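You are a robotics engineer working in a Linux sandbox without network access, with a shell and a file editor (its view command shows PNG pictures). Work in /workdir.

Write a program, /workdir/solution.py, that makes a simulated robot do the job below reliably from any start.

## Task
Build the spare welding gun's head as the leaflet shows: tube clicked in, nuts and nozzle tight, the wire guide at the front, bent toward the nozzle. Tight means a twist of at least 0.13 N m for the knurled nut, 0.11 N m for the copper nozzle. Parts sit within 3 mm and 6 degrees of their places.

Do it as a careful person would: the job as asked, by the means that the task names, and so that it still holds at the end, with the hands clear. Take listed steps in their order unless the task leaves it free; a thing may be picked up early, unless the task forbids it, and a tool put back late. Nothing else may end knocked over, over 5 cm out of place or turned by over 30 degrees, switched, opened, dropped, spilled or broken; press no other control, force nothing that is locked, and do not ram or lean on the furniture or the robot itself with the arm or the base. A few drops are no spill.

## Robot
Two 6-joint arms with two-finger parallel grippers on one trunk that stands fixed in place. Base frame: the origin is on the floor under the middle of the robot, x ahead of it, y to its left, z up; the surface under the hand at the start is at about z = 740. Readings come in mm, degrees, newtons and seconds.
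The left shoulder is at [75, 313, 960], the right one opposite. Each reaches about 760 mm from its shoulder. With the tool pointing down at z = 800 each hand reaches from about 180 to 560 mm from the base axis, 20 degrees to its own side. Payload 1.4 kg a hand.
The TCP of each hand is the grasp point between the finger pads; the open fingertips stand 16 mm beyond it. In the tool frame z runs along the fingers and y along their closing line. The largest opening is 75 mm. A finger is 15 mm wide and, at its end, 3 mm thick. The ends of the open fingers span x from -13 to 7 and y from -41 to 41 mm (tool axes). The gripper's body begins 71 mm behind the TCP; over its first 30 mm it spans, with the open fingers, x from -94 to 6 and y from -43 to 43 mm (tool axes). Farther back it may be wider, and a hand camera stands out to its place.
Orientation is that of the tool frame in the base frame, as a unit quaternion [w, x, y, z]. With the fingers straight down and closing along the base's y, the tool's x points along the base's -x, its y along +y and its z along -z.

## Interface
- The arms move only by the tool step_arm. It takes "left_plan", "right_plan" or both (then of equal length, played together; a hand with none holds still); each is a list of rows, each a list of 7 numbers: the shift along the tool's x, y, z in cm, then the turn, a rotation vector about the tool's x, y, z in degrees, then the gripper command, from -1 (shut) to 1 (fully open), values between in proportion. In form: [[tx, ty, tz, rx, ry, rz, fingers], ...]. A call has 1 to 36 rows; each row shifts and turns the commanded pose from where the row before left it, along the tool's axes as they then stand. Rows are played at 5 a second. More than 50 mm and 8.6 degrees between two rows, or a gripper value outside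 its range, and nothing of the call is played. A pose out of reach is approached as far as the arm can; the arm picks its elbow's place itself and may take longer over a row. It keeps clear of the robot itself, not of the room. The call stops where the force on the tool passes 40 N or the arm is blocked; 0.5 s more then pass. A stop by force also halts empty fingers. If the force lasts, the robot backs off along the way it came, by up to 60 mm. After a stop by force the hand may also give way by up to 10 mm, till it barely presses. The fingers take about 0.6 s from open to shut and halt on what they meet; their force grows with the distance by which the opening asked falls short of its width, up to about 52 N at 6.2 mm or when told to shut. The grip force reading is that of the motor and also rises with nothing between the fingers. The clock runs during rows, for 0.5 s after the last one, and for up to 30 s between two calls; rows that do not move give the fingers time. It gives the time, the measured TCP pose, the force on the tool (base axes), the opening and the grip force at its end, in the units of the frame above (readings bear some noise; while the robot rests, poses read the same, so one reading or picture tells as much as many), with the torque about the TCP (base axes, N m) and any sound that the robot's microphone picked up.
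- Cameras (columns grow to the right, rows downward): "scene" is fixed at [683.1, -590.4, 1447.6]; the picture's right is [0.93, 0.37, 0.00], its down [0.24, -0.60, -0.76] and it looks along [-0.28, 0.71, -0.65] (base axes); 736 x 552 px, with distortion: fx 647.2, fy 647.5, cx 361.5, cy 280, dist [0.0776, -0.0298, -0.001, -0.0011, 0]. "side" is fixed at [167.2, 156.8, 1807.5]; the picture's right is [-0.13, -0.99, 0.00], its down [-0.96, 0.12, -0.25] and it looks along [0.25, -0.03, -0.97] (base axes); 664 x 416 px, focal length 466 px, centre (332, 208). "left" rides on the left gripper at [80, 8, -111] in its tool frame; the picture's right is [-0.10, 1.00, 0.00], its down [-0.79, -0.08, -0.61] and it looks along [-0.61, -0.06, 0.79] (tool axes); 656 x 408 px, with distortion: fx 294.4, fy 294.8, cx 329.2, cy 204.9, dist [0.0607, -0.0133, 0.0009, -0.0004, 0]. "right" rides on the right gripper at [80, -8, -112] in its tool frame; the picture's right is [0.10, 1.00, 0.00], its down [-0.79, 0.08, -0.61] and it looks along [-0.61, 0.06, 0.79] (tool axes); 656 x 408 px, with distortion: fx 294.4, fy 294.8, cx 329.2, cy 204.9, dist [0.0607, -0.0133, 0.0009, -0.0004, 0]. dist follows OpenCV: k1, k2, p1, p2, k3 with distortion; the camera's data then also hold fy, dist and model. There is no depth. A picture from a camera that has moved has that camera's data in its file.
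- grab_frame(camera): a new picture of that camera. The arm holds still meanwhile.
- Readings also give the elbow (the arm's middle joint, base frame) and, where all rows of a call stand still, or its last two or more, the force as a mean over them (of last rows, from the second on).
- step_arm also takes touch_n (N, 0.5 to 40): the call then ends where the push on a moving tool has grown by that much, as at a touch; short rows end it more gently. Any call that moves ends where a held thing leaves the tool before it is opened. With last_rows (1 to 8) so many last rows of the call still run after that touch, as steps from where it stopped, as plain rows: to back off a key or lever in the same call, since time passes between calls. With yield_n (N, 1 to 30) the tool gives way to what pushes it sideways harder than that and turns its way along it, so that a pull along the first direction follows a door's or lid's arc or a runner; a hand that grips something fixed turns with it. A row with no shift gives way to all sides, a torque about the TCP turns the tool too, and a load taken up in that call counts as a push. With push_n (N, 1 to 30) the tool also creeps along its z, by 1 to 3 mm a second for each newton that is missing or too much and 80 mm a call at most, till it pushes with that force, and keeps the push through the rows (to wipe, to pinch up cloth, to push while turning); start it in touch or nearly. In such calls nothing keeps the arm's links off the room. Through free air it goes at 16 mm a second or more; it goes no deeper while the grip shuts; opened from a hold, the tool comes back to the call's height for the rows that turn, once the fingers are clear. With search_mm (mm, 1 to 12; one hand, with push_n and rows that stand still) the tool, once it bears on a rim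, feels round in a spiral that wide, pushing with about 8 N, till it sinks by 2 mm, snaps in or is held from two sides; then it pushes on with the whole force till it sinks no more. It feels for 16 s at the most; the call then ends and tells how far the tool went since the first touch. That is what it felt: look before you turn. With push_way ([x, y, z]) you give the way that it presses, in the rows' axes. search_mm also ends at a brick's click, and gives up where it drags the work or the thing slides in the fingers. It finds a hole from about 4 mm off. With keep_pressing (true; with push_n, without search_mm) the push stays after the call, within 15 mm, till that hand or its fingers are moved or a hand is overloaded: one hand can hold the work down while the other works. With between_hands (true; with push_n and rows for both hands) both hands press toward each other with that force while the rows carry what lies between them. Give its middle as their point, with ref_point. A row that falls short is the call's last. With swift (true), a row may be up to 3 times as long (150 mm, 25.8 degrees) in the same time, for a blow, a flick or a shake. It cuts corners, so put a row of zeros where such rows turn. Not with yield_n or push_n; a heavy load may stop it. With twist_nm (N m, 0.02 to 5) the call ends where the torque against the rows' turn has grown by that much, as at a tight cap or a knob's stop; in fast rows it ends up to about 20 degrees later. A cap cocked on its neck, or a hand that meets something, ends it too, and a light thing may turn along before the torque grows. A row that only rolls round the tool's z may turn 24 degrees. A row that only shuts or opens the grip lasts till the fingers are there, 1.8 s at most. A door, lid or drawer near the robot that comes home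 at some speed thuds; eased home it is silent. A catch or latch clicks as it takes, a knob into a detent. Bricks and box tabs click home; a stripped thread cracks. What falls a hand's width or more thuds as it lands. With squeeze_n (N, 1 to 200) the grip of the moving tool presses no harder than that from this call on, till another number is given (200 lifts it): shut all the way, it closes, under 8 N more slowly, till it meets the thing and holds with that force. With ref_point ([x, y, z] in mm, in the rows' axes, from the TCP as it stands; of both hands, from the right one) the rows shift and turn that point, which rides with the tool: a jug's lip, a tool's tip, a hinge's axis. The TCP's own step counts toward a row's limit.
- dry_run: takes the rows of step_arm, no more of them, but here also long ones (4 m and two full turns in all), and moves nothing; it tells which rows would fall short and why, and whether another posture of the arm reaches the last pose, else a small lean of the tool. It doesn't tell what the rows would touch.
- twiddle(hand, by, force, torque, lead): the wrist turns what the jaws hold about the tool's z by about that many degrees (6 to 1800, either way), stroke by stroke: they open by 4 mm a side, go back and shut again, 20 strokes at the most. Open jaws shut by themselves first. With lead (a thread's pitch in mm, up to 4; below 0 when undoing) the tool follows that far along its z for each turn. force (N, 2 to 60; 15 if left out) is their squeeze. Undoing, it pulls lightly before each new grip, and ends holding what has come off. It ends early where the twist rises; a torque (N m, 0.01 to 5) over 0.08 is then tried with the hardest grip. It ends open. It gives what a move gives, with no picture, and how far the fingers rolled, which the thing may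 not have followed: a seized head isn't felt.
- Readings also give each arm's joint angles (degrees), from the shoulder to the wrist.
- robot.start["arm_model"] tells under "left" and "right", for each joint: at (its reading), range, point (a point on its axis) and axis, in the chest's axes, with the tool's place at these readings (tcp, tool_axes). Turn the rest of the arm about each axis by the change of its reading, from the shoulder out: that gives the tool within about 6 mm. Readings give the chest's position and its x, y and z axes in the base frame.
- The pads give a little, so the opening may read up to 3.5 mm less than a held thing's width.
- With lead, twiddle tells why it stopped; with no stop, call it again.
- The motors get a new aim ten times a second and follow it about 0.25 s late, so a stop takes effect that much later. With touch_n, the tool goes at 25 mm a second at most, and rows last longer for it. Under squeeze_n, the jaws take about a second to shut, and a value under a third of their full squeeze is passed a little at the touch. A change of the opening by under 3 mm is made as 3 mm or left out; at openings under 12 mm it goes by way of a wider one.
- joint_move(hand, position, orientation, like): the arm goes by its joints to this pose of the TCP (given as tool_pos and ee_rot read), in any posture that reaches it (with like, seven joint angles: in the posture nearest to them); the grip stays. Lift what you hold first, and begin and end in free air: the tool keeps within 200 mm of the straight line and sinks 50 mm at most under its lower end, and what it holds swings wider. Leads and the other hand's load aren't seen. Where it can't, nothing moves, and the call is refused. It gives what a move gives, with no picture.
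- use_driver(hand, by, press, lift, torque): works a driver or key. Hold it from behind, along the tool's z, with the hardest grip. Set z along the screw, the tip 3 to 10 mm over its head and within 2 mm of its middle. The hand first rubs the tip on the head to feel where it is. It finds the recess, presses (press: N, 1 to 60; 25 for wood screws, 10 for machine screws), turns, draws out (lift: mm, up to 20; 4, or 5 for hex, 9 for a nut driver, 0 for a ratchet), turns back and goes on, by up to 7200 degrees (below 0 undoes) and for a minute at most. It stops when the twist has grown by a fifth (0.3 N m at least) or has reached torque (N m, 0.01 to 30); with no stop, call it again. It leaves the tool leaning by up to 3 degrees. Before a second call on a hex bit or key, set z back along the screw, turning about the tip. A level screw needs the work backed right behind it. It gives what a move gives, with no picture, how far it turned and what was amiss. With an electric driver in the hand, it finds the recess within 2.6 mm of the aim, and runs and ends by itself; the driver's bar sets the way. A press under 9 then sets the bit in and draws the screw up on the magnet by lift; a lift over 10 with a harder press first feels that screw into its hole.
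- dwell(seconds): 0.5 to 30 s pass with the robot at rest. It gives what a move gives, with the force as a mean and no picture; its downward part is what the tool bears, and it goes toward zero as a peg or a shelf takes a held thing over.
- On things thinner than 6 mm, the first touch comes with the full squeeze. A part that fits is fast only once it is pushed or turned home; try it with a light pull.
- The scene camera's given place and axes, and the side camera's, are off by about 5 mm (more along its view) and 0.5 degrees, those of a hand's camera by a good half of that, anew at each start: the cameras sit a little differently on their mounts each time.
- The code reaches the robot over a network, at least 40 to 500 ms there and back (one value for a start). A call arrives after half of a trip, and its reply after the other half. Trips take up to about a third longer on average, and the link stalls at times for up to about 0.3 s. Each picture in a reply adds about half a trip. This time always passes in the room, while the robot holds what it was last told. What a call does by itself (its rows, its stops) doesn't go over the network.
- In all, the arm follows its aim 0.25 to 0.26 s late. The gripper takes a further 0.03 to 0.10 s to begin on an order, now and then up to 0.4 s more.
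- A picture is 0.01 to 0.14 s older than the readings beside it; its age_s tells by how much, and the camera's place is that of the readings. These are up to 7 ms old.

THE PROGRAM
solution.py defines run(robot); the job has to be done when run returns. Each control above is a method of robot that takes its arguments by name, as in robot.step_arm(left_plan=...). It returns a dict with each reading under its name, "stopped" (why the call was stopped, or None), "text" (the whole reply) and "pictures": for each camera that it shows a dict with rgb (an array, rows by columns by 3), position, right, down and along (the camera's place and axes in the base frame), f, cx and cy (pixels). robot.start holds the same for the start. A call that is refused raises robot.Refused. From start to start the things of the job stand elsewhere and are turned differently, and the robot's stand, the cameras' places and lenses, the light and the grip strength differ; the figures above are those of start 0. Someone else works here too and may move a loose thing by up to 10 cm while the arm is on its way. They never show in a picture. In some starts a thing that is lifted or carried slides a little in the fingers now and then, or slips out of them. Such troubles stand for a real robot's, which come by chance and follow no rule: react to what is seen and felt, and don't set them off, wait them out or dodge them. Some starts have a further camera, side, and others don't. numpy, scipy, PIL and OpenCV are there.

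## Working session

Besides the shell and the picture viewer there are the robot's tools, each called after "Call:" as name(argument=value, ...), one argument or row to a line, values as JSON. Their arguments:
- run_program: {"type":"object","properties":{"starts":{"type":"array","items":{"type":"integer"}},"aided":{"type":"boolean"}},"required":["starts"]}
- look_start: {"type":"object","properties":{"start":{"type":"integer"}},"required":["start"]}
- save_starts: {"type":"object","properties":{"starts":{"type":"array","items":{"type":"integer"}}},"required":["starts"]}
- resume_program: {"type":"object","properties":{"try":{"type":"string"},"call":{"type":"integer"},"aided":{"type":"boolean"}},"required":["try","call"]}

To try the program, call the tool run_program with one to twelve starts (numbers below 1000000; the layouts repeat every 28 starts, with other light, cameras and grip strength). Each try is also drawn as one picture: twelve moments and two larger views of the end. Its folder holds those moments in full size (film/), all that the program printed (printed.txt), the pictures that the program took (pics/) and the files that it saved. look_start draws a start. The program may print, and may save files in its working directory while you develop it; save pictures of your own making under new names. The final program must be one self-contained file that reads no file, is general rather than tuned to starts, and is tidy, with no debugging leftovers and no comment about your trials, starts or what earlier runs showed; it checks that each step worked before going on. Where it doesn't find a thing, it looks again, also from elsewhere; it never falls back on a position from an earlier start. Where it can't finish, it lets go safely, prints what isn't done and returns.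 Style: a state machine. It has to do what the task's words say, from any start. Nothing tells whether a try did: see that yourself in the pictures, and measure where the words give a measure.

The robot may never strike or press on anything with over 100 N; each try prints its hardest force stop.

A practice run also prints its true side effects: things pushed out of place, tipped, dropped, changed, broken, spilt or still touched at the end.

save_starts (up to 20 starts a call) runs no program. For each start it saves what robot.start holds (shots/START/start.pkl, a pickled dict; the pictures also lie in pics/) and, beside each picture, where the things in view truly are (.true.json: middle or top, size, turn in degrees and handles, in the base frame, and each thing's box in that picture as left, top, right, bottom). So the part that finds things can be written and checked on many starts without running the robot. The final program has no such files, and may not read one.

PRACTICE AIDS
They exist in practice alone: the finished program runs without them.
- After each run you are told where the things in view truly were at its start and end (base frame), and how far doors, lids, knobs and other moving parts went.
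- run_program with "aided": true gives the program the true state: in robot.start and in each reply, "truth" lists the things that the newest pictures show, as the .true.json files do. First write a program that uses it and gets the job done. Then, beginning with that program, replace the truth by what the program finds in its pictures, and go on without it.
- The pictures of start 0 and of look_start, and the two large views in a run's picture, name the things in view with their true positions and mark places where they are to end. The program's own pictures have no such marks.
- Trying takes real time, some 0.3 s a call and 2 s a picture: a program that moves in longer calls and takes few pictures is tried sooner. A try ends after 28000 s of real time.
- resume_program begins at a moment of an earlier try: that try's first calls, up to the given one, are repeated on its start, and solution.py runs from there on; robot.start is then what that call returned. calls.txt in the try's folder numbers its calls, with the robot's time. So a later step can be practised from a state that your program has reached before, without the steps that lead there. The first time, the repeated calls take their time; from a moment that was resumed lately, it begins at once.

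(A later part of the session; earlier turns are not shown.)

View /workdir/tmp/a.png

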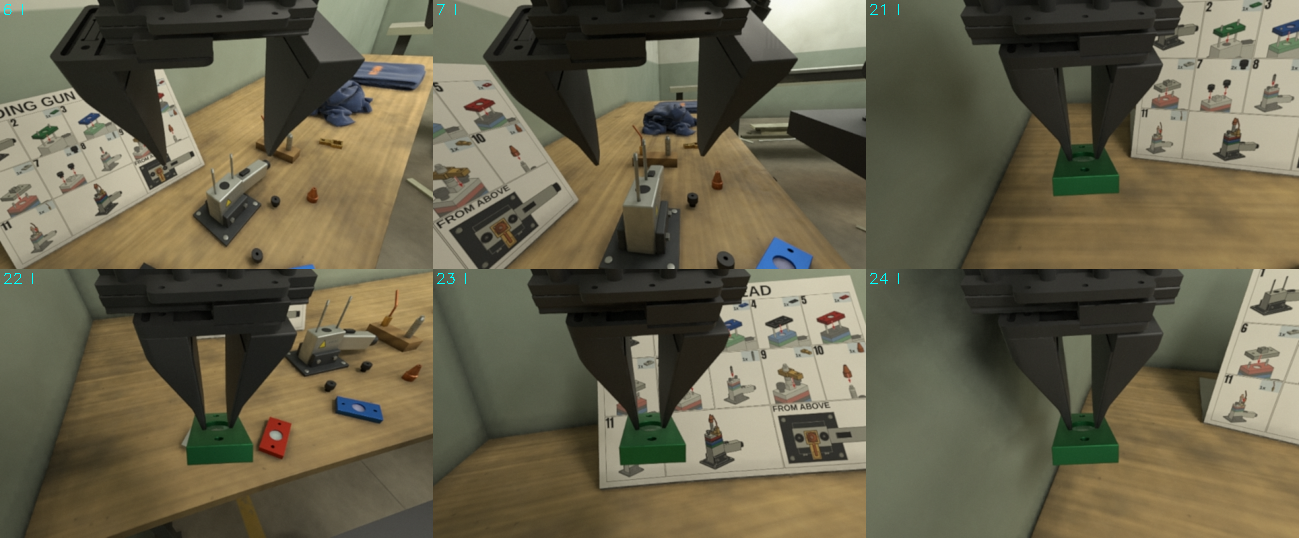

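```bash
cd /workdir; ls; wc -l src/*; cat dev/mk.sh; cat src/a_geometry.py src/b_shapes.py
```

```text
dev
pics
runs
shots
solution.py
src
start0
tmp
  157 src/a_geometry.py
  326 src/b_shapes.py
  164 src/c_vision.py
  299 src/d_world.py
  210 src/e_motion.py
  187 src/f_parts.py
  157 src/g_looking.py
  174 src/h_hands.py
  196 src/i_job.py
 1870 total
#!/bin/bash
# mk.sh [tail.py]: solution.py = src/*.py + devtail + tail
cd /workdir; cat src/*.py ${1:+dev/devtail.py dev/$1} > solution.py; python -c "import ast;ast.parse(open('solution.py').read())" && wc -l solution.py
"""Builds the welding gun's head as its leaflet shows.

Everything is planned in the gun's frame: origin on the table under the head, x toward the grip,
y toward the back, z up (mm, degrees). The hand cameras are matched to edge models of the gun and
of the parts; each match also refines a model of the arms' errors. A state machine (class Job)
takes the parts one by one through finding, picking, fitting, fastening and checking.
"""
import math

import cv2
import numpy as np
from scipy.spatial import ConvexHull, cKDTree
from scipy.spatial.transform import Rotation

# ---------------------------------------------------------------------------------------------
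# Poses and arm kinematics
# ---------------------------------------------------------------------------------------------

RAD = math.pi / 180
EX, EY, EZ = np.eye(3)
HANDS = ("left", "right")
SIDE = {"left": 1, "right": -1}
JOINT_RANGE = np.array([[-148, 173], [-88, 118], [24, 175], [-88, 88], [20, 160], [-118, 118]], float)
SHOULDER = np.array([60.0, 300.0, 960.0])
UPPER_ARM, FOREARM, WRIST_LINK = 264.0, np.array([-60.0, 0.0, 245.0]), 74.0
WRIST_TO_TCP = np.array([44.0, 0.0, 166.3])
FULL_GAP = 75.0


def shift(x=0.0, y=0.0, z=0.0):
    """Translation; arrays give an array of poses."""
    T = np.zeros(np.broadcast(x, y, z).shape + (4, 4)) + np.eye(4)
    T[..., 0, 3], T[..., 1, 3], T[..., 2, 3] = x, y, z
    return T


def turn(axis, degrees):
    """Rotation about axis 0, 1 or 2; an array of angles gives an array of poses."""
    a = np.asarray(degrees, float) * RAD
    i, j = (axis + 1) % 3, (axis + 2) % 3
    T = np.zeros(a.shape + (4, 4))
    T[..., 3, 3] = T[..., axis, axis] = 1
    T[..., i, i] = T[..., j, j] = np.cos(a)
    T[..., j, i] = np.sin(a)
    T[..., i, j] = -T[..., j, i]
    return T


def inverse(T):
    out = np.zeros(T.shape)
    Rt = np.swapaxes(T[..., :3, :3], -1, -2)
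    out[..., :3, :3] = Rt
    out[..., :3, 3] = -(Rt @ T[..., :3, 3:])[..., 0]
    out[..., 3, 3] = 1
    return out


def apply(T, points):
    points = np.asarray(points)
    if points.ndim == 1:
        return T[..., :3, :3] @ points + T[..., :3, 3]
    return points @ np.swapaxes(T[..., :3, :3], -1, -2) + T[..., None, :3, 3]


def twist(v):
    """Pose from a shift (mm) and a rotation vector (degrees)."""
    T = shift(*v[:3])
    T[:3, :3] = Rotation.from_rotvec(np.asarray(v[3:]) * RAD).as_matrix()
    return T


def untwist(T):
    return np.r_[T[:3, 3], Rotation.from_matrix(T[:3, :3]).as_rotvec() / RAD]


def adjoint(T):
    """Carries a small twist from the frame T into its parent's."""
    A = np.zeros((6, 6))
    A[:3, :3] = A[3:, 3:] = T[:3, :3]
    A[:3, 3:] = np.cross(T[:3, 3], T[:3, :3].T).T * RAD
    return A


def blend(A, B, share):
    return A @ twist(untwist(inverse(A) @ B) * share)


def norm(v):
    return np.linalg.norm(v, axis=-1)


def within(points, corners, margin):
    """Which points lie in the box around the corners."""
    return ((points > corners.min(0) - margin) & (points < corners.max(0) + margin)).all(-1)


def lean(T):
    """Angle between a pose's z axis and the vertical."""
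    return np.arccos(np.clip(T[..., 2, 2], -1, 1)) / RAD


def heading(T):
    return math.degrees(math.atan2(T[1, 0] - T[0, 1], T[0, 0] + T[1, 1]))


def tool_axes(azimuth, tilt):
    """Fingers pointing down and, by tilt, toward azimuth; the camera trails behind them."""
    return turn(2, azimuth) @ turn(1, 180 - np.asarray(tilt, float))


def arm_foot(hand):
    return shift(*(SHOULDER * [1, SIDE[hand], 1]))


def camera_mount(hand):
    right, along = np.array([-0.097 * SIDE[hand], 0.9953, 0]), np.array([-0.6085, -0.0593 * SIDE[hand], 0.7913])
    T = shift(80, 7.8 * SIDE[hand], -111.4)
    T[:3, :3] = Rotation.from_matrix(np.c_[right, np.cross(along, right), along]).as_matrix()
    return T


def links(hand, q, flaws=(np.eye(4),) * 7):
    """Poses after each of the six joints, and of the TCP, in the arm's own frame."""
    s = SIDE[hand]
    steps = (turn(2, -s * q[..., 0]), shift(x=20) @ turn(1, q[..., 1]), shift(z=UPPER_ARM) @ turn(1, q[..., 2]),
             shift(*FOREARM) @ turn(1, q[..., 3]), shift(z=WRIST_LINK) @ turn(0, s * (90 - q[..., 4])),
             turn(2, -s * q[..., 5]), shift(*WRIST_TO_TCP))
    poses = [np.eye(4)]
    for step, flaw in zip(steps, flaws):
        poses.append(poses[-1] @ step @ flaw)
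    return poses[1:]


def joints_for(hand, T):
    """Joint angles for TCP poses in the arm's own frame; out of reach the elbow comes out straight."""
    s = SIDE[hand]
    W = apply(T, -WRIST_TO_TCP)
    swing = np.arctan2(W[..., 1], W[..., 0]) / RAD
    R = turn(2, -swing) @ T
    yaw = np.arccos(np.clip(-s * R[..., 1, 2], -1, 1)) / RAD
    pitch = np.arctan2(R[..., 0, 2], R[..., 2, 2]) / RAD % 360
    U = inverse(turn(1, pitch) @ turn(0, -s * (yaw - 90))) @ R
    roll = -s * np.arctan2(U[..., 1, 0], U[..., 0, 0]) / RAD
    out = np.hypot(W[..., 0], W[..., 1]) - 20 - WRIST_LINK * np.sin(pitch * RAD)
    up = W[..., 2] - WRIST_LINK * np.cos(pitch * RAD)
    a, b = UPPER_ARM, norm(FOREARM)
    bend = np.arccos(np.clip((out ** 2 + up ** 2 - a * a - b * b) / (2 * a * b), -1, 1))
    shoulder = (np.arctan2(out, up) - np.arctan2(b * np.sin(bend), a + b * np.cos(bend))) / RAD
    elbow = (bend - math.atan2(FOREARM[0], FOREARM[2])) / RAD
    return np.stack([-s * swing, shoulder, elbow, pitch - shoulder - elbow, yaw, roll], -1)


def joint_room(q):
    """Degrees left to the nearest joint limit; the elbow's count half, as it straightens quickly."""
    room = np.minimum(q - JOINT_RANGE[:, 0], JOINT_RANGE[:, 1] - q)
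    return (room * [1, 1, 0.5, 1, 1, 1]).min(-1)


# ---------------------------------------------------------------------------------------------
# Shapes: convex solids (for hiding, colour and clearance) and the edges that pictures show
# ---------------------------------------------------------------------------------------------

class Solid:
    def __init__(self, corners, colour):
        hull = ConvexHull(corners)
        self.corners, self.colour = np.asarray(corners, float), colour
        self.faces = self.corners[hull.simplices]
        self.normals = hull.equations[:, :3]
        self.planes = hull.equations[np.unique(hull.equations.round(3), axis=0, return_index=True)[1]]
        self.centre = (self.corners.min(0) + self.corners.max(0)) / 2
        self.radius = norm(self.corners - self.centre).max()

    def distance(self, points):
        return (points @ self.planes[:, :3].T + self.planes[:, 3]).max(-1)

    def cuts(self, points, eye, grow, start):
        """Whether the solid lies on the way from each point to the eye, from start (mm) on."""
        way = eye - points
        way /= norm(way)[:, None]
        hit = norm(np.cross(self.centre - points, way)) < self.radius + max(grow, 0)
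        near = np.flatnonzero(hit)
        height = points[near] @ self.planes[:, :3].T + self.planes[:, 3] - grow
        rate = way[near] @ self.planes[:, :3].T + 1e-9
        at = -height / rate
        enter = np.maximum(np.where(rate < 0, at, -np.inf).max(1), start)
        leave = np.minimum(np.where(rate > 0, at, np.inf).min(1), norm(eye - points[near]))
        hit[near] = enter < leave
        return hit


class Shape:
    """An edge sample holds: point, tangent, the normals of its two faces, rounding, kind.
    Kind 0 is a fixed edge; kinds -1 and 1 are the two outlines of a cone, which follow the eye."""

    def __init__(self):
        self.solids = []
        self.samples = np.zeros((0, 14))
        self._skin = None

    def _add(self, points, tangent, n1, n2, rounding=0.0, kind=0):
        rows = np.zeros((len(points), 14))
        rows[:, :3], rows[:, 3:6], rows[:, 6:9], rows[:, 9:12] = points, tangent, n1, n2
        rows[:, 12], rows[:, 13] = rounding, kind
        self.samples = np.vstack([self.samples, rows])

    def line(self, a, b, n1, n2=None, rounding=0.0):
        a, b = np.array(a, float), np.array(b, float)
        length = norm(b - a)
        end = min(1.5 / length, 0.3)
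        share = np.linspace(end, 1 - end, max(2, round(1.8 * math.sqrt(length))))
        self._add(a + share[:, None] * (b - a), (b - a) / length, n1, n1 if n2 is None else n2, rounding)

    def outline(self, corners, normal):
        for i, corner in enumerate(corners):
            self.line(corner, corners[i - 1], normal)

    def square(self, centre, half):
        self.outline([np.array(centre) + [a * half, b * half, 0] for a, b in ((1, 1), (-1, 1), (-1, -1), (1, -1))], EZ)

    def circle(self, centre, radius, up=1, slope=None, at=np.eye(4)):
        a = np.linspace(0, 2 * math.pi, round(8 + 2 * radius), endpoint=False)
        out = np.c_[np.cos(a), np.sin(a), 0 * a]
        R = at[:3, :3]
        side = up * EZ if slope is None else (out + slope * EZ) / math.hypot(1, slope)
        self._add(apply(at, centre + radius * out), np.cross(EZ, out) @ R.T, up * R[:, 2], side @ R.T)

    def block(self, low, high, colour, at=np.eye(4)):
        corners = [[x, y, z] for x in (low[0], high[0]) for y in (low[1], high[1]) for z in (low[2], high[2])]
        self.solids.append(Solid(apply(at, corners), colour))

    def box_edges(self, low, high, rounding=0.0, skip=(), at=np.eye(4)):
        ends = {-1: np.array(low, float) + rounding, 1: np.array(high, float) - rounding}
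        for k in range(3):
            i, j = (k + 1) % 3, (k + 2) % 3
            for a, b in ((1, 1), (-1, 1), (-1, -1), (1, -1)):
                if (i, a) in skip or (j, b) in skip:
                    continue
                start = ends[-1].copy()
                start[i], start[j] = ends[a][i], ends[b][j]
                stop = start.copy()
                stop[k] = ends[1][k]
                self.line(apply(at, start), apply(at, stop), a * at[:3, i], b * at[:3, j], rounding)

    def box(self, low, high, colour, rounding=0.0, skip=(), at=np.eye(4)):
        self.block(np.array(low) + 0.3 * rounding, np.array(high) - 0.3 * rounding, colour, at)
        self.box_edges(low, high, rounding, skip, at)

    def rod(self, z0, z1, r0, r1, colour, at=np.eye(4)):
        a = np.linspace(0, 2 * math.pi, 16, endpoint=False)
        rings = [np.c_[r * np.cos(a), r * np.sin(a), z + 0 * a] for z, r in ((z0, r0), (z1, r1))]
        self.solids.append(Solid(apply(at, np.vstack(rings)), colour))

    def cone(self, z0, z1, r0, r1, colour, rims=(True, True), at=np.eye(4)):
        self.rod(z0, z1, r0, r1, colour, at)
        slope = (r0 - r1) / (z1 - z0)
        for shown, z, r, up in zip(rims, (z0, z1), (r0, r1), (-1, 1)):
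            if shown:
                self.circle(z * EZ, r, up, slope, at)
        share = np.linspace(0, 1, round(2 + 2.5 * math.sqrt(z1 - z0)))[1:-1]
        for kind in (-1, 1):
            self._add(apply(at, np.outer(z0 + share * (z1 - z0), EZ)), at[:3, 2], slope * EX, 0,
                      r0 + share * (r1 - r0), kind)

    def edges(self, eye):
        """Points and tangents of the edges that face the eye."""
        P, T, n1, n2 = (self.samples[:, i:i + 3] for i in (0, 3, 6, 9))
        r, kind = self.samples[:, 12], self.samples[:, 13]
        sight = eye - P
        along = (sight * T).sum(1)
        across = sight - along[:, None] * T
        far = norm(across) + 1e-9
        across /= far[:, None]
        aside = np.cross(T, across)
        sight /= norm(sight)[:, None]
        f1, f2 = (n1 * sight).sum(1), (n2 * sight).sum(1)
        outer = (f1 > 0) != (f2 > 0)
        seen = (np.maximum(f1, f2) > 0.1) & (outer | ((r < 1.01) & (np.minimum(f1, f2) > 0.08)))
        out = np.where(outer[:, None], aside * np.sign((aside * (n1 + n2)).sum(1))[:, None], (n1 + n2) * 0.707)
        cone = kind != 0
        cos = np.clip((r - n1[:, 0] * along) / far, -1, 1)
        seen[cone] = np.abs(cos[cone]) < 0.9
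        out[cone] = (across * cos[:, None] + aside * (kind * np.sqrt(1 - cos ** 2))[:, None])[cone]
        tangent = T - np.where(cone, n1[:, 0], 0)[:, None] * out
        return (P + r[:, None] * out)[seen], tangent[seen]

    def hides(self, points, eye, grow=-0.2, start=0.4):
        hidden = np.zeros(len(points), bool)
        for solid in self.solids:
            hidden |= solid.cuts(points, eye, grow, start)
        return hidden

    def distance(self, points):
        return np.min([solid.distance(points) for solid in self.solids], 0)

    def height(self, poses):
        return (poses[..., 2, :3] @ self.corners.T).min(-1) + poses[..., 2, 3]

    def clearance(self, poses, points, most):
        """For each pose of the shape, its distance from the nearest point, up to most."""
        corners, gaps = self.corners, np.full(len(poses), float(most))
        for first in range(0, len(poses), 40):
            some = poses[first:first + 40]
            near = points[within(points, apply(some, corners).reshape(-1, 3), most)]
            local = apply(inverse(some), near)
            which, close = np.nonzero(within(local, corners, most))
            np.minimum.at(gaps, first + which, self.distance(local[which, close]))
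        return gaps

    @property
    def corners(self):
        return np.vstack([solid.corners for solid in self.solids])

    @property
    def skin(self):
        """Points strewn evenly over the surface, with their normals and colours."""
        if self._skin is None:
            rng = np.random.default_rng(0)
            faces = np.vstack([s.faces for s in self.solids])
            normals = np.vstack([s.normals for s in self.solids])
            colours = np.array([s.colour for s in self.solids for _ in s.faces])
            area = norm(np.cross(faces[:, 1] - faces[:, 0], faces[:, 2] - faces[:, 0]))
            pick = rng.choice(len(faces), 500, p=area / area.sum())
            points = (faces[pick] * rng.dirichlet([1, 1, 1], len(pick))[:, :, None]).sum(1)
            bare = self.distance(points + 0.2 * normals[pick]) > 0
            self._skin = points[bare], normals[pick][bare], colours[pick][bare]
        return self._skin


SEAT, STUD_X, STUD_TOP = 82.0, 26.0, 148.0
SOCKET_Y, LEAFLET_WIDTH = -36.0, 420.0
BLOCK_TOP, TUBE_IN_BLOCK, WIRE_IN_BLOCK = 26.0, (0, -35, 8), (0, 35, 8)
FOOT, FAR_END = (2, -1), (1, 1)


def gun_shape():
    s = Shape()
    s.box((-60, -50, 0), (60, 50, 7.7), "dark")
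    for a in (-1, 1):
        for b in (-1, 1):
            s.circle(np.array([50 * a, 40 * b, 9.3]), 4.5)
        s.block((-34, 20 * a, 8), (34, 32 * a, 41.5), "dark")
        s.line((-32, 20 * a, 41.5), (32, 20 * a, 41.5), EZ)
        s.cone(SEAT, STUD_TOP - 2.5, 2.45, 2.45, "grey", (False, False), shift(x=a * STUD_X))
        s.rod(STUD_TOP - 2.5, STUD_TOP, 2.45, 1.3, "grey", shift(x=a * STUD_X))
    s.box((-36, -20, 8), (36, 20, SEAT), "grey", 3.3, [FOOT])
    s.circle((SEAT + 0.2) * EZ, 11.0)
    s.outline([(-21.3, -20.1, 53.9), (-6.7, -20.1, 53.9), (-14, -20.1, 69)], -EY)
    grip = shift(36, 0, 70.5) @ turn(1, 11.3)
    s.block((-3, -15.5, -38), (109, 15.5, 1), "grey", grip)
    s.box((16, -5.85, -3), (45.8, 5.85, 7.2), "dark", 1.5, [FOOT], grip)
    s.rod(109, 123, 13, 13, "dark", grip @ shift(z=-19.4) @ turn(1, 90))
    return s


def plate_shape(colour, height, boss=False):
    s = Shape()
    s.box((-36, -20, 0), (36, 20, height), colour, 0.5)
    for z, up in ((height, 1), (0, -1)):
        for a in (-1, 1):
            s.circle(np.array([a * STUD_X, 0, z]), 2.95, up)
        if not boss:
            s.circle(z * EZ, 10.9, up)
    if boss:
        s.box((-9.5, -9.5, height - 0.5), (9.5, 9.5, 24), colour, 0.5, [FOOT])
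        s.circle(24 * EZ, 6.25)
    return s


def nut_shape():
    s = Shape()
    s.cone(0, 9.5, 6, 6, "dark", (True, False))
    s.cone(9.5, 20.9, 9.9, 9.9, "dark")
    s.circle(20.9 * EZ, 2.7)
    s.circle(0 * EZ, 2.7, -1)
    return s


def tube_shape():
    s = Shape()
    s.cone(0, 18, 6, 6, "grey", (True, False))
    s.cone(18, 63, 7.5, 7.5, "grey")
    s.cone(63, 71, 4.7, 4.7, "grey", (False, True))
    return s


def guide_arm_shape():
    s = Shape()
    for quarter in range(4):
        s.block((10.2, -13.75, 0), (13.75, 13.75, 11.8), "brass", turn(2, 90 * quarter))
    s.box_edges((-13.75, -13.75, 0), (13.75, 13.75, 11.8), 0.5)
    s.box((-8.85, -45.1, 0), (8.85, -13.7, 11.8), "brass", 0.5, [FAR_END])
    s.square((0, 0, 11.8), 10.2)
    s.square((0, SOCKET_Y, 11.8), 4.5)
    return s


def nozzle_shape():
    s = Shape()
    s.cone(0, 13.7, 11, 11, "copper")
    s.cone(13.7, 36, 10.3, 3.0, "copper", (False, True))
    s.circle(0 * EZ, 5.3, -1)
    return s


def wire_guide_shape():
    s = Shape()
    s.box((-4, -4, 0), (4, 4, 18.2), "brass", 0.3, [(2, 1)])
    s.box((-6.25, -6.25, 18), (6.25, 6.25, 37.8), "brass", 0.5)
    s.cone(37.8, 66, 2.55, 2.55, "copper", (False, False))
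    s.cone(0, 42, 2.55, 2.55, "copper", (False, True), shift(z=66) @ turn(0, -29.5))
    return s


def block_shape():
    s = Shape()
    s.box((-21.9, -60, 0), (21.9, 60, BLOCK_TOP - 0.2), "wood")
    return s


def stand_shape():
    """The tube and the wire guide as far as they stand out of their block."""
    s = Shape()
    for part, offset in ((tube_shape(), TUBE_IN_BLOCK), (wire_guide_shape(), WIRE_IN_BLOCK)):
        s.solids += [Solid(solid.corners + offset, solid.colour) for solid in part.solids[1:]]
        samples = part.samples + np.pad(offset, (0, 11))
        s.samples = np.vstack([s.samples, samples[samples[:, 2] >= BLOCK_TOP]])
    return s


def leaflet_shape():
    """The sheet, with the origin at the middle of its lower edge."""
    s = Shape()
    s.block((-LEAFLET_WIDTH / 2, 0, 0), (LEAFLET_WIDTH / 2, 3, 297), "white", turn(0, -27))
    return s


FINGER_CUTS = ((16, -6, 2.8), (0, -25, 5), (-14, -39, 9.5), (-35, -70, 16), (-47, -95, 21), (-71, -95, 21))
FINGER_FRONT = 6.5


def finger_shape(side):
    """One finger in the tool's frame, its pad in the plane y = 0."""
    s = Shape()
    cuts = [[(x, y, z) for x in (back, FINGER_FRONT) for y in (0, side * thick)] for z, back, thick in FINGER_CUTS]
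    s.solids = [Solid(a + b, "dark") for a, b in zip(cuts, cuts[1:])]
    return s


def open_jaws_shape():
    """The outline of the open fingers as their own camera sees it."""
    s = Shape()
    for side in (-1, 1):
        for path in ([(6.5, 2.15, 14.5), (6.5, 6.95, -13), (6.5, 18.35, -40)], [(-8.4, 0, 14), (-42.9, 2.6, -17)]):
            path = [(x, side * (FULL_GAP / 2 + y), z) for x, y, z in path]
            for a, b in zip(path, path[1:]):
                s.line(a, b, EX)
    return s


def palm_shape():
    s = Shape()
    s.block((-94, -43, -92), (6, 43, -60), "dark")
    s.block((-96, -30, -200), (-14, 30, -92), "dark")
    return s


def camera_shape():
    s = Shape()
    s.block((-14, -12, -129), (85, 12, -115), "dark")
    s.block((-12, -21, -24), (12, 21, 1), "dark", shift(80, 0, -111.4) @ turn(1, -37.5))
    return s


def wrist_shape():
    s = Shape()
    s.block((-102, -32, 40), (32, 32, 108), "dark")
    return s


def forearm_shape():
    s = Shape()
    s.block((-95, -40, 60), (-25, 40, 280), "white")
    return s
```

```bash
cd /workdir; cat src/e_motion.py
```

```text
# ---------------------------------------------------------------------------------------------
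# Moving the arms
# ---------------------------------------------------------------------------------------------

CAMERA_BODY, WRIST_BODY, FOREARM_BODY = camera_shape(), wrist_shape(), forearm_shape()
STIFFNESS = np.array([80, 80, 80, 10, 10, 10]) * 1000 * RAD ** 2
PARKED = np.array([-35.0, -12.0, 100.0, 65.0, 90.0, 0.0])


class Trouble(Exception):
    """A step did not work."""


class Arm(ArmModel):
    """The motors lag behind their command, so both the command and the readings are kept."""

    def __init__(self, hand, room):
        super().__init__(hand, room.belief, room.base)
        self.room, self.load = room, None
        self.opening = self.told_opening = self.hold_gap = FULL_GAP
        self.read()
        self.command = self.aim = self.q
        self.push = 0.0

    def reading(self, name):
        return np.array(self.room.readings[f"{self.hand}_{name}"])

    def read(self):
        T = shift(*self.reading("tool_pos"))
        T[:3, :3] = Rotation.from_quat(np.roll(self.reading("ee_rot"), -1)).as_matrix()
        self.follow(joints_for(self.hand, inverse(arm_foot(self.hand)) @ T), float(self.reading("finger_gap")))

    def bodies(self, q, gap):
        poses = self.poses(q)
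        bodies = self.gripper(poses[-1], gap) + [(CAMERA_BODY, poses[-1]), (WRIST_BODY, poses[3]), (FOREARM_BODY, poses[2])]
        return bodies + ([(self.load.shape, poses[-1] @ self.load.node.pose)] if self.load else [])

    def height(self, q, gap):
        return np.min([shape.height(poses) for shape, poses in self.bodies(q, gap)], 0)

    def clearance(self, q, gap, points, most):
        """For each row of joint angles, how far the arm and its load stay from the points."""
        return np.min([shape.clearance(poses, points, most) for shape, poses in self.bodies(q, gap)], 0)

    def step(self, rows, **options):
        """Plays rows of shifts (mm) and turns; gives the reason of a stop, if any."""
        grip, self.told_opening = 2 * self.opening / FULL_GAP - 1, self.opening
        plan = [[*map(float, np.array(row) * [0.1, 0.1, 0.1, 1, 1, 1]), float(grip)] for row in rows]
        stopped = self.room.call("step_arm", **{f"{self.hand}_plan": plan}, **options)["stopped"]
        if stopped:
            self.command, self.aim, self.push = self.q, self.q, 0.0
        if self.load and self.gap < self.hold_gap - min(5, self.hold_gap / 2):
            part = self.load
            self.unload()
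            part.known = False
            raise Trouble(f"the {part.name} slipped out of the fingers")
        return stopped

    def take_on(self, part, grasp, slide):
        """From now on the part rides with the tool, whose pose in the part's frame is grasp."""
        part.holder, part.node.pose = self, inverse(grasp)
        self.belief.reset(part.node, part.node.pose, in_hand(part, slide, 1.2, 0.3, 0.7))
        self.load, self.hold_gap = part, self.gap

    def unload(self):
        part = self.load
        self.belief.reset(part.node, part.pose, variances(2, 2, 2, 2, 2, 2))
        part.holder = self.load = None

    def still(self, rows=1, **options):
        return self.step(np.zeros((rows, 6)), **options)

    def shut(self, squeeze):
        self.opening = 0.0
        self.still(2, squeeze_n=squeeze)

    def play(self, path, pace=44.0, spin=7.8, **options):
        """Takes the command through these joint angles, by at most pace (mm) and spin (degrees) a row.
        A new opening of the jaws is made first."""
        knots = np.vstack([self.command, path])
        dense = np.vstack([np.linspace(a, b, 12, endpoint=False) for a, b in zip(knots, knots[1:])] + [knots[-1:]])
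        poses = links(self.hand, dense)[-1]
        moves = inverse(poses[:-1]) @ poses[1:]
        effort = np.maximum(norm(moves[:, :3, 3]) / pace, Rotation.from_matrix(moves[:, :3, :3]).magnitude() / RAD / spin)
        done = np.r_[0, np.cumsum(effort + 1e-9)]
        rates = np.ones(math.ceil(done[-1]))
        if len(rates) > 2:
            rates = np.r_[0.5, rates[1:], 0.7, 0.3]
        if self.opening != self.told_opening:
            rates = np.r_[0, rates]
        marks = np.r_[0, np.cumsum(rates)] / rates.sum() * done[-1]
        stations = np.stack([np.interp(marks, done, column) for column in dense.T], 1)
        poses = links(self.hand, stations)[-1]
        rows = [untwist(move).round(6) for move in inverse(poses[:-1]) @ poses[1:]]
        for first in range(0, len(rows), 36):
            self.command = self.aim = stations[min(first + 36, len(rows))]
            self.push = 0.0
            stopped = self.step(rows[first:first + 36], **options)
            if stopped:
                return stopped
        return None

    def line(self, start, goal):
        count = 2 + int(norm(goal[:3, 3] - start[:3, 3]) / 12)
        return self.joints(np.array([blend(start, goal, s) for s in np.linspace(0, 1, count)]))

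    def give(self, q):
        """How far the soft joints yield (degrees) for each newton with which the tool presses down."""
        heights = self.poses(q[..., None, :] + 0.01 * np.eye(7, 6))[-1][..., 2, 3]
        return (heights[..., 6:] - heights[..., :6]) / 0.01 / STIFFNESS

    def glide(self, *goals, pace=15.0, gain=1.0, push=0.0, **options):
        """Moves straight through poses, ending with a downward push (N). The command keeps its lead
        over the last aim, and makes up for a share (gain) of what the tool has fallen short of that aim."""
        start = self.aim + gain * (self.q - self.aim)
        stations = (self.poses(start)[-1],) + goals
        path = np.vstack([self.line(a, b)[1:] for a, b in zip(stations, goals)])
        lead = self.command - start - self.push * self.give(start)
        pushes = np.linspace(self.push, push, len(path) + 1)[1:, None]
        stopped = self.play(path + lead + pushes * self.give(path), pace, **options)
        if not stopped:
            self.aim, self.push = path[-1], push
        return stopped

    def settle(self, goal, across, along, tries=5):
        """Corrects the command until the tool is within across (level) and along (upright) mm of a pose."""
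        for attempt in range(tries + 1):
            miss = self.tool[:3, 3] - goal[:3, 3]
            tilt = norm(untwist(inverse(goal) @ self.tool)[3:])
            if norm(miss[:2]) < across and abs(miss[2]) < along and tilt < 1.0:
                return True
            if attempt < tries and self.glide(goal, gain=0.8):
                break
        return False

    def resync(self):
        """Sets the command to where the tool is."""
        T = arm_foot(self.hand) @ links(self.hand, self.q)[-1]
        self.command = self.aim = self.q
        self.push = 0.0
        self.room.call("joint_move", hand=self.hand, position=T[:3, 3].tolist(),
                       orientation=np.roll(Rotation.from_matrix(T[:3, :3]).as_quat(), 1).tolist(),
                       like=np.insert(self.q, 2, 0).tolist())

    def route(self, goal):
        """The lowest way to these joint angles, raised at the shoulder, that stays clear of everything."""
        points = self.room.obstacles()
        gap = self.gap if self.load else max(self.gap, self.opening)
        best = (-np.inf, None)
        for lifts in sorted(((a, b) for a in (0, 6, 13, 22, 33) for b in (0, 6, 13, 22, 33)), key=sum):
            raised = [np.clip(q + np.array([0, -1, 0, 0.8, 0, 0]) * lift, *JOINT_RANGE.T) for q, lift in zip((self.q, goal), lifts)]
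            knots = [self.q, *raised, goal]
            path = np.vstack([np.linspace(a, b, 2 + int(np.abs(b - a).max() / 2)) for a, b in zip(knots, knots[1:])])
            tips = self.poses(path)[-1][:, :3, 3]
            gaps = np.minimum(self.clearance(path, gap, points, 30), self.height(path, gap))
            wanted = np.minimum(gaps[0] + 0.2 * norm(tips - tips[0]), gaps[-1] + 0.2 * norm(tips - tips[-1])) - 2
            spare = (gaps - np.minimum(wanted, 25)).min()
            best = max(best, (spare, knots[1:]), key=lambda b: b[0])
            if spare >= 0:
                break
        if best[0] < -8:
            raise Trouble(f"no clear way for the {self.hand} arm")
        return best[1]

    def travel(self, goal):
        """Only one arm is over the table at a time."""
        if goal is not PARKED:
            self.room.arms[1 - HANDS.index(self.hand)].park()
        if self.play(self.route(goal)):
            raise Trouble(f"the {self.hand} arm was stopped on its way")

    def park(self):
        if np.abs(self.q - PARKED).max() > 5:
            self.travel(PARKED)


class Room:
    """The robot, its latest readings, and everything that is known about the things."""

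    def __init__(self, robot):
        self.robot, self.readings = robot, dict(robot.start)
        self.belief = Belief()
        self.base = self.belief.add(shift(z=-TABLE_HEIGHT), variances(0.1, 0.1, 3, 0.1, 0.1, 0.1))
        self.arms = [Arm(hand, self) for hand in HANDS]
        self.things = []

    def add(self, thing):
        thing.node = self.belief.add(np.eye(4), np.zeros((6, 6)))
        self.things.append(thing)
        return thing

    def call(self, name, **arguments):
        try:
            reply = getattr(self.robot, name)(**arguments)
        except self.robot.Refused as refusal:
            raise Trouble(f"{name} was refused: {refusal}") from refusal
        self.readings.update(reply)
        for arm in self.arms:
            arm.read()
        return reply

    def obstacles(self, without=None):
        bodies = [t for t in self.things if t.known and t.holder is None and t is not without]
        return np.vstack([np.zeros((0, 3))] + [apply(t.pose, np.vstack([t.shape.skin[0], t.shape.corners])) for t in bodies])

    def view(self, arm):
        reply = self.call("grab_frame", camera=arm.hand)
        return View(reply["pictures"][arm.hand], arm, self.belief, self.things, self.arms)
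```

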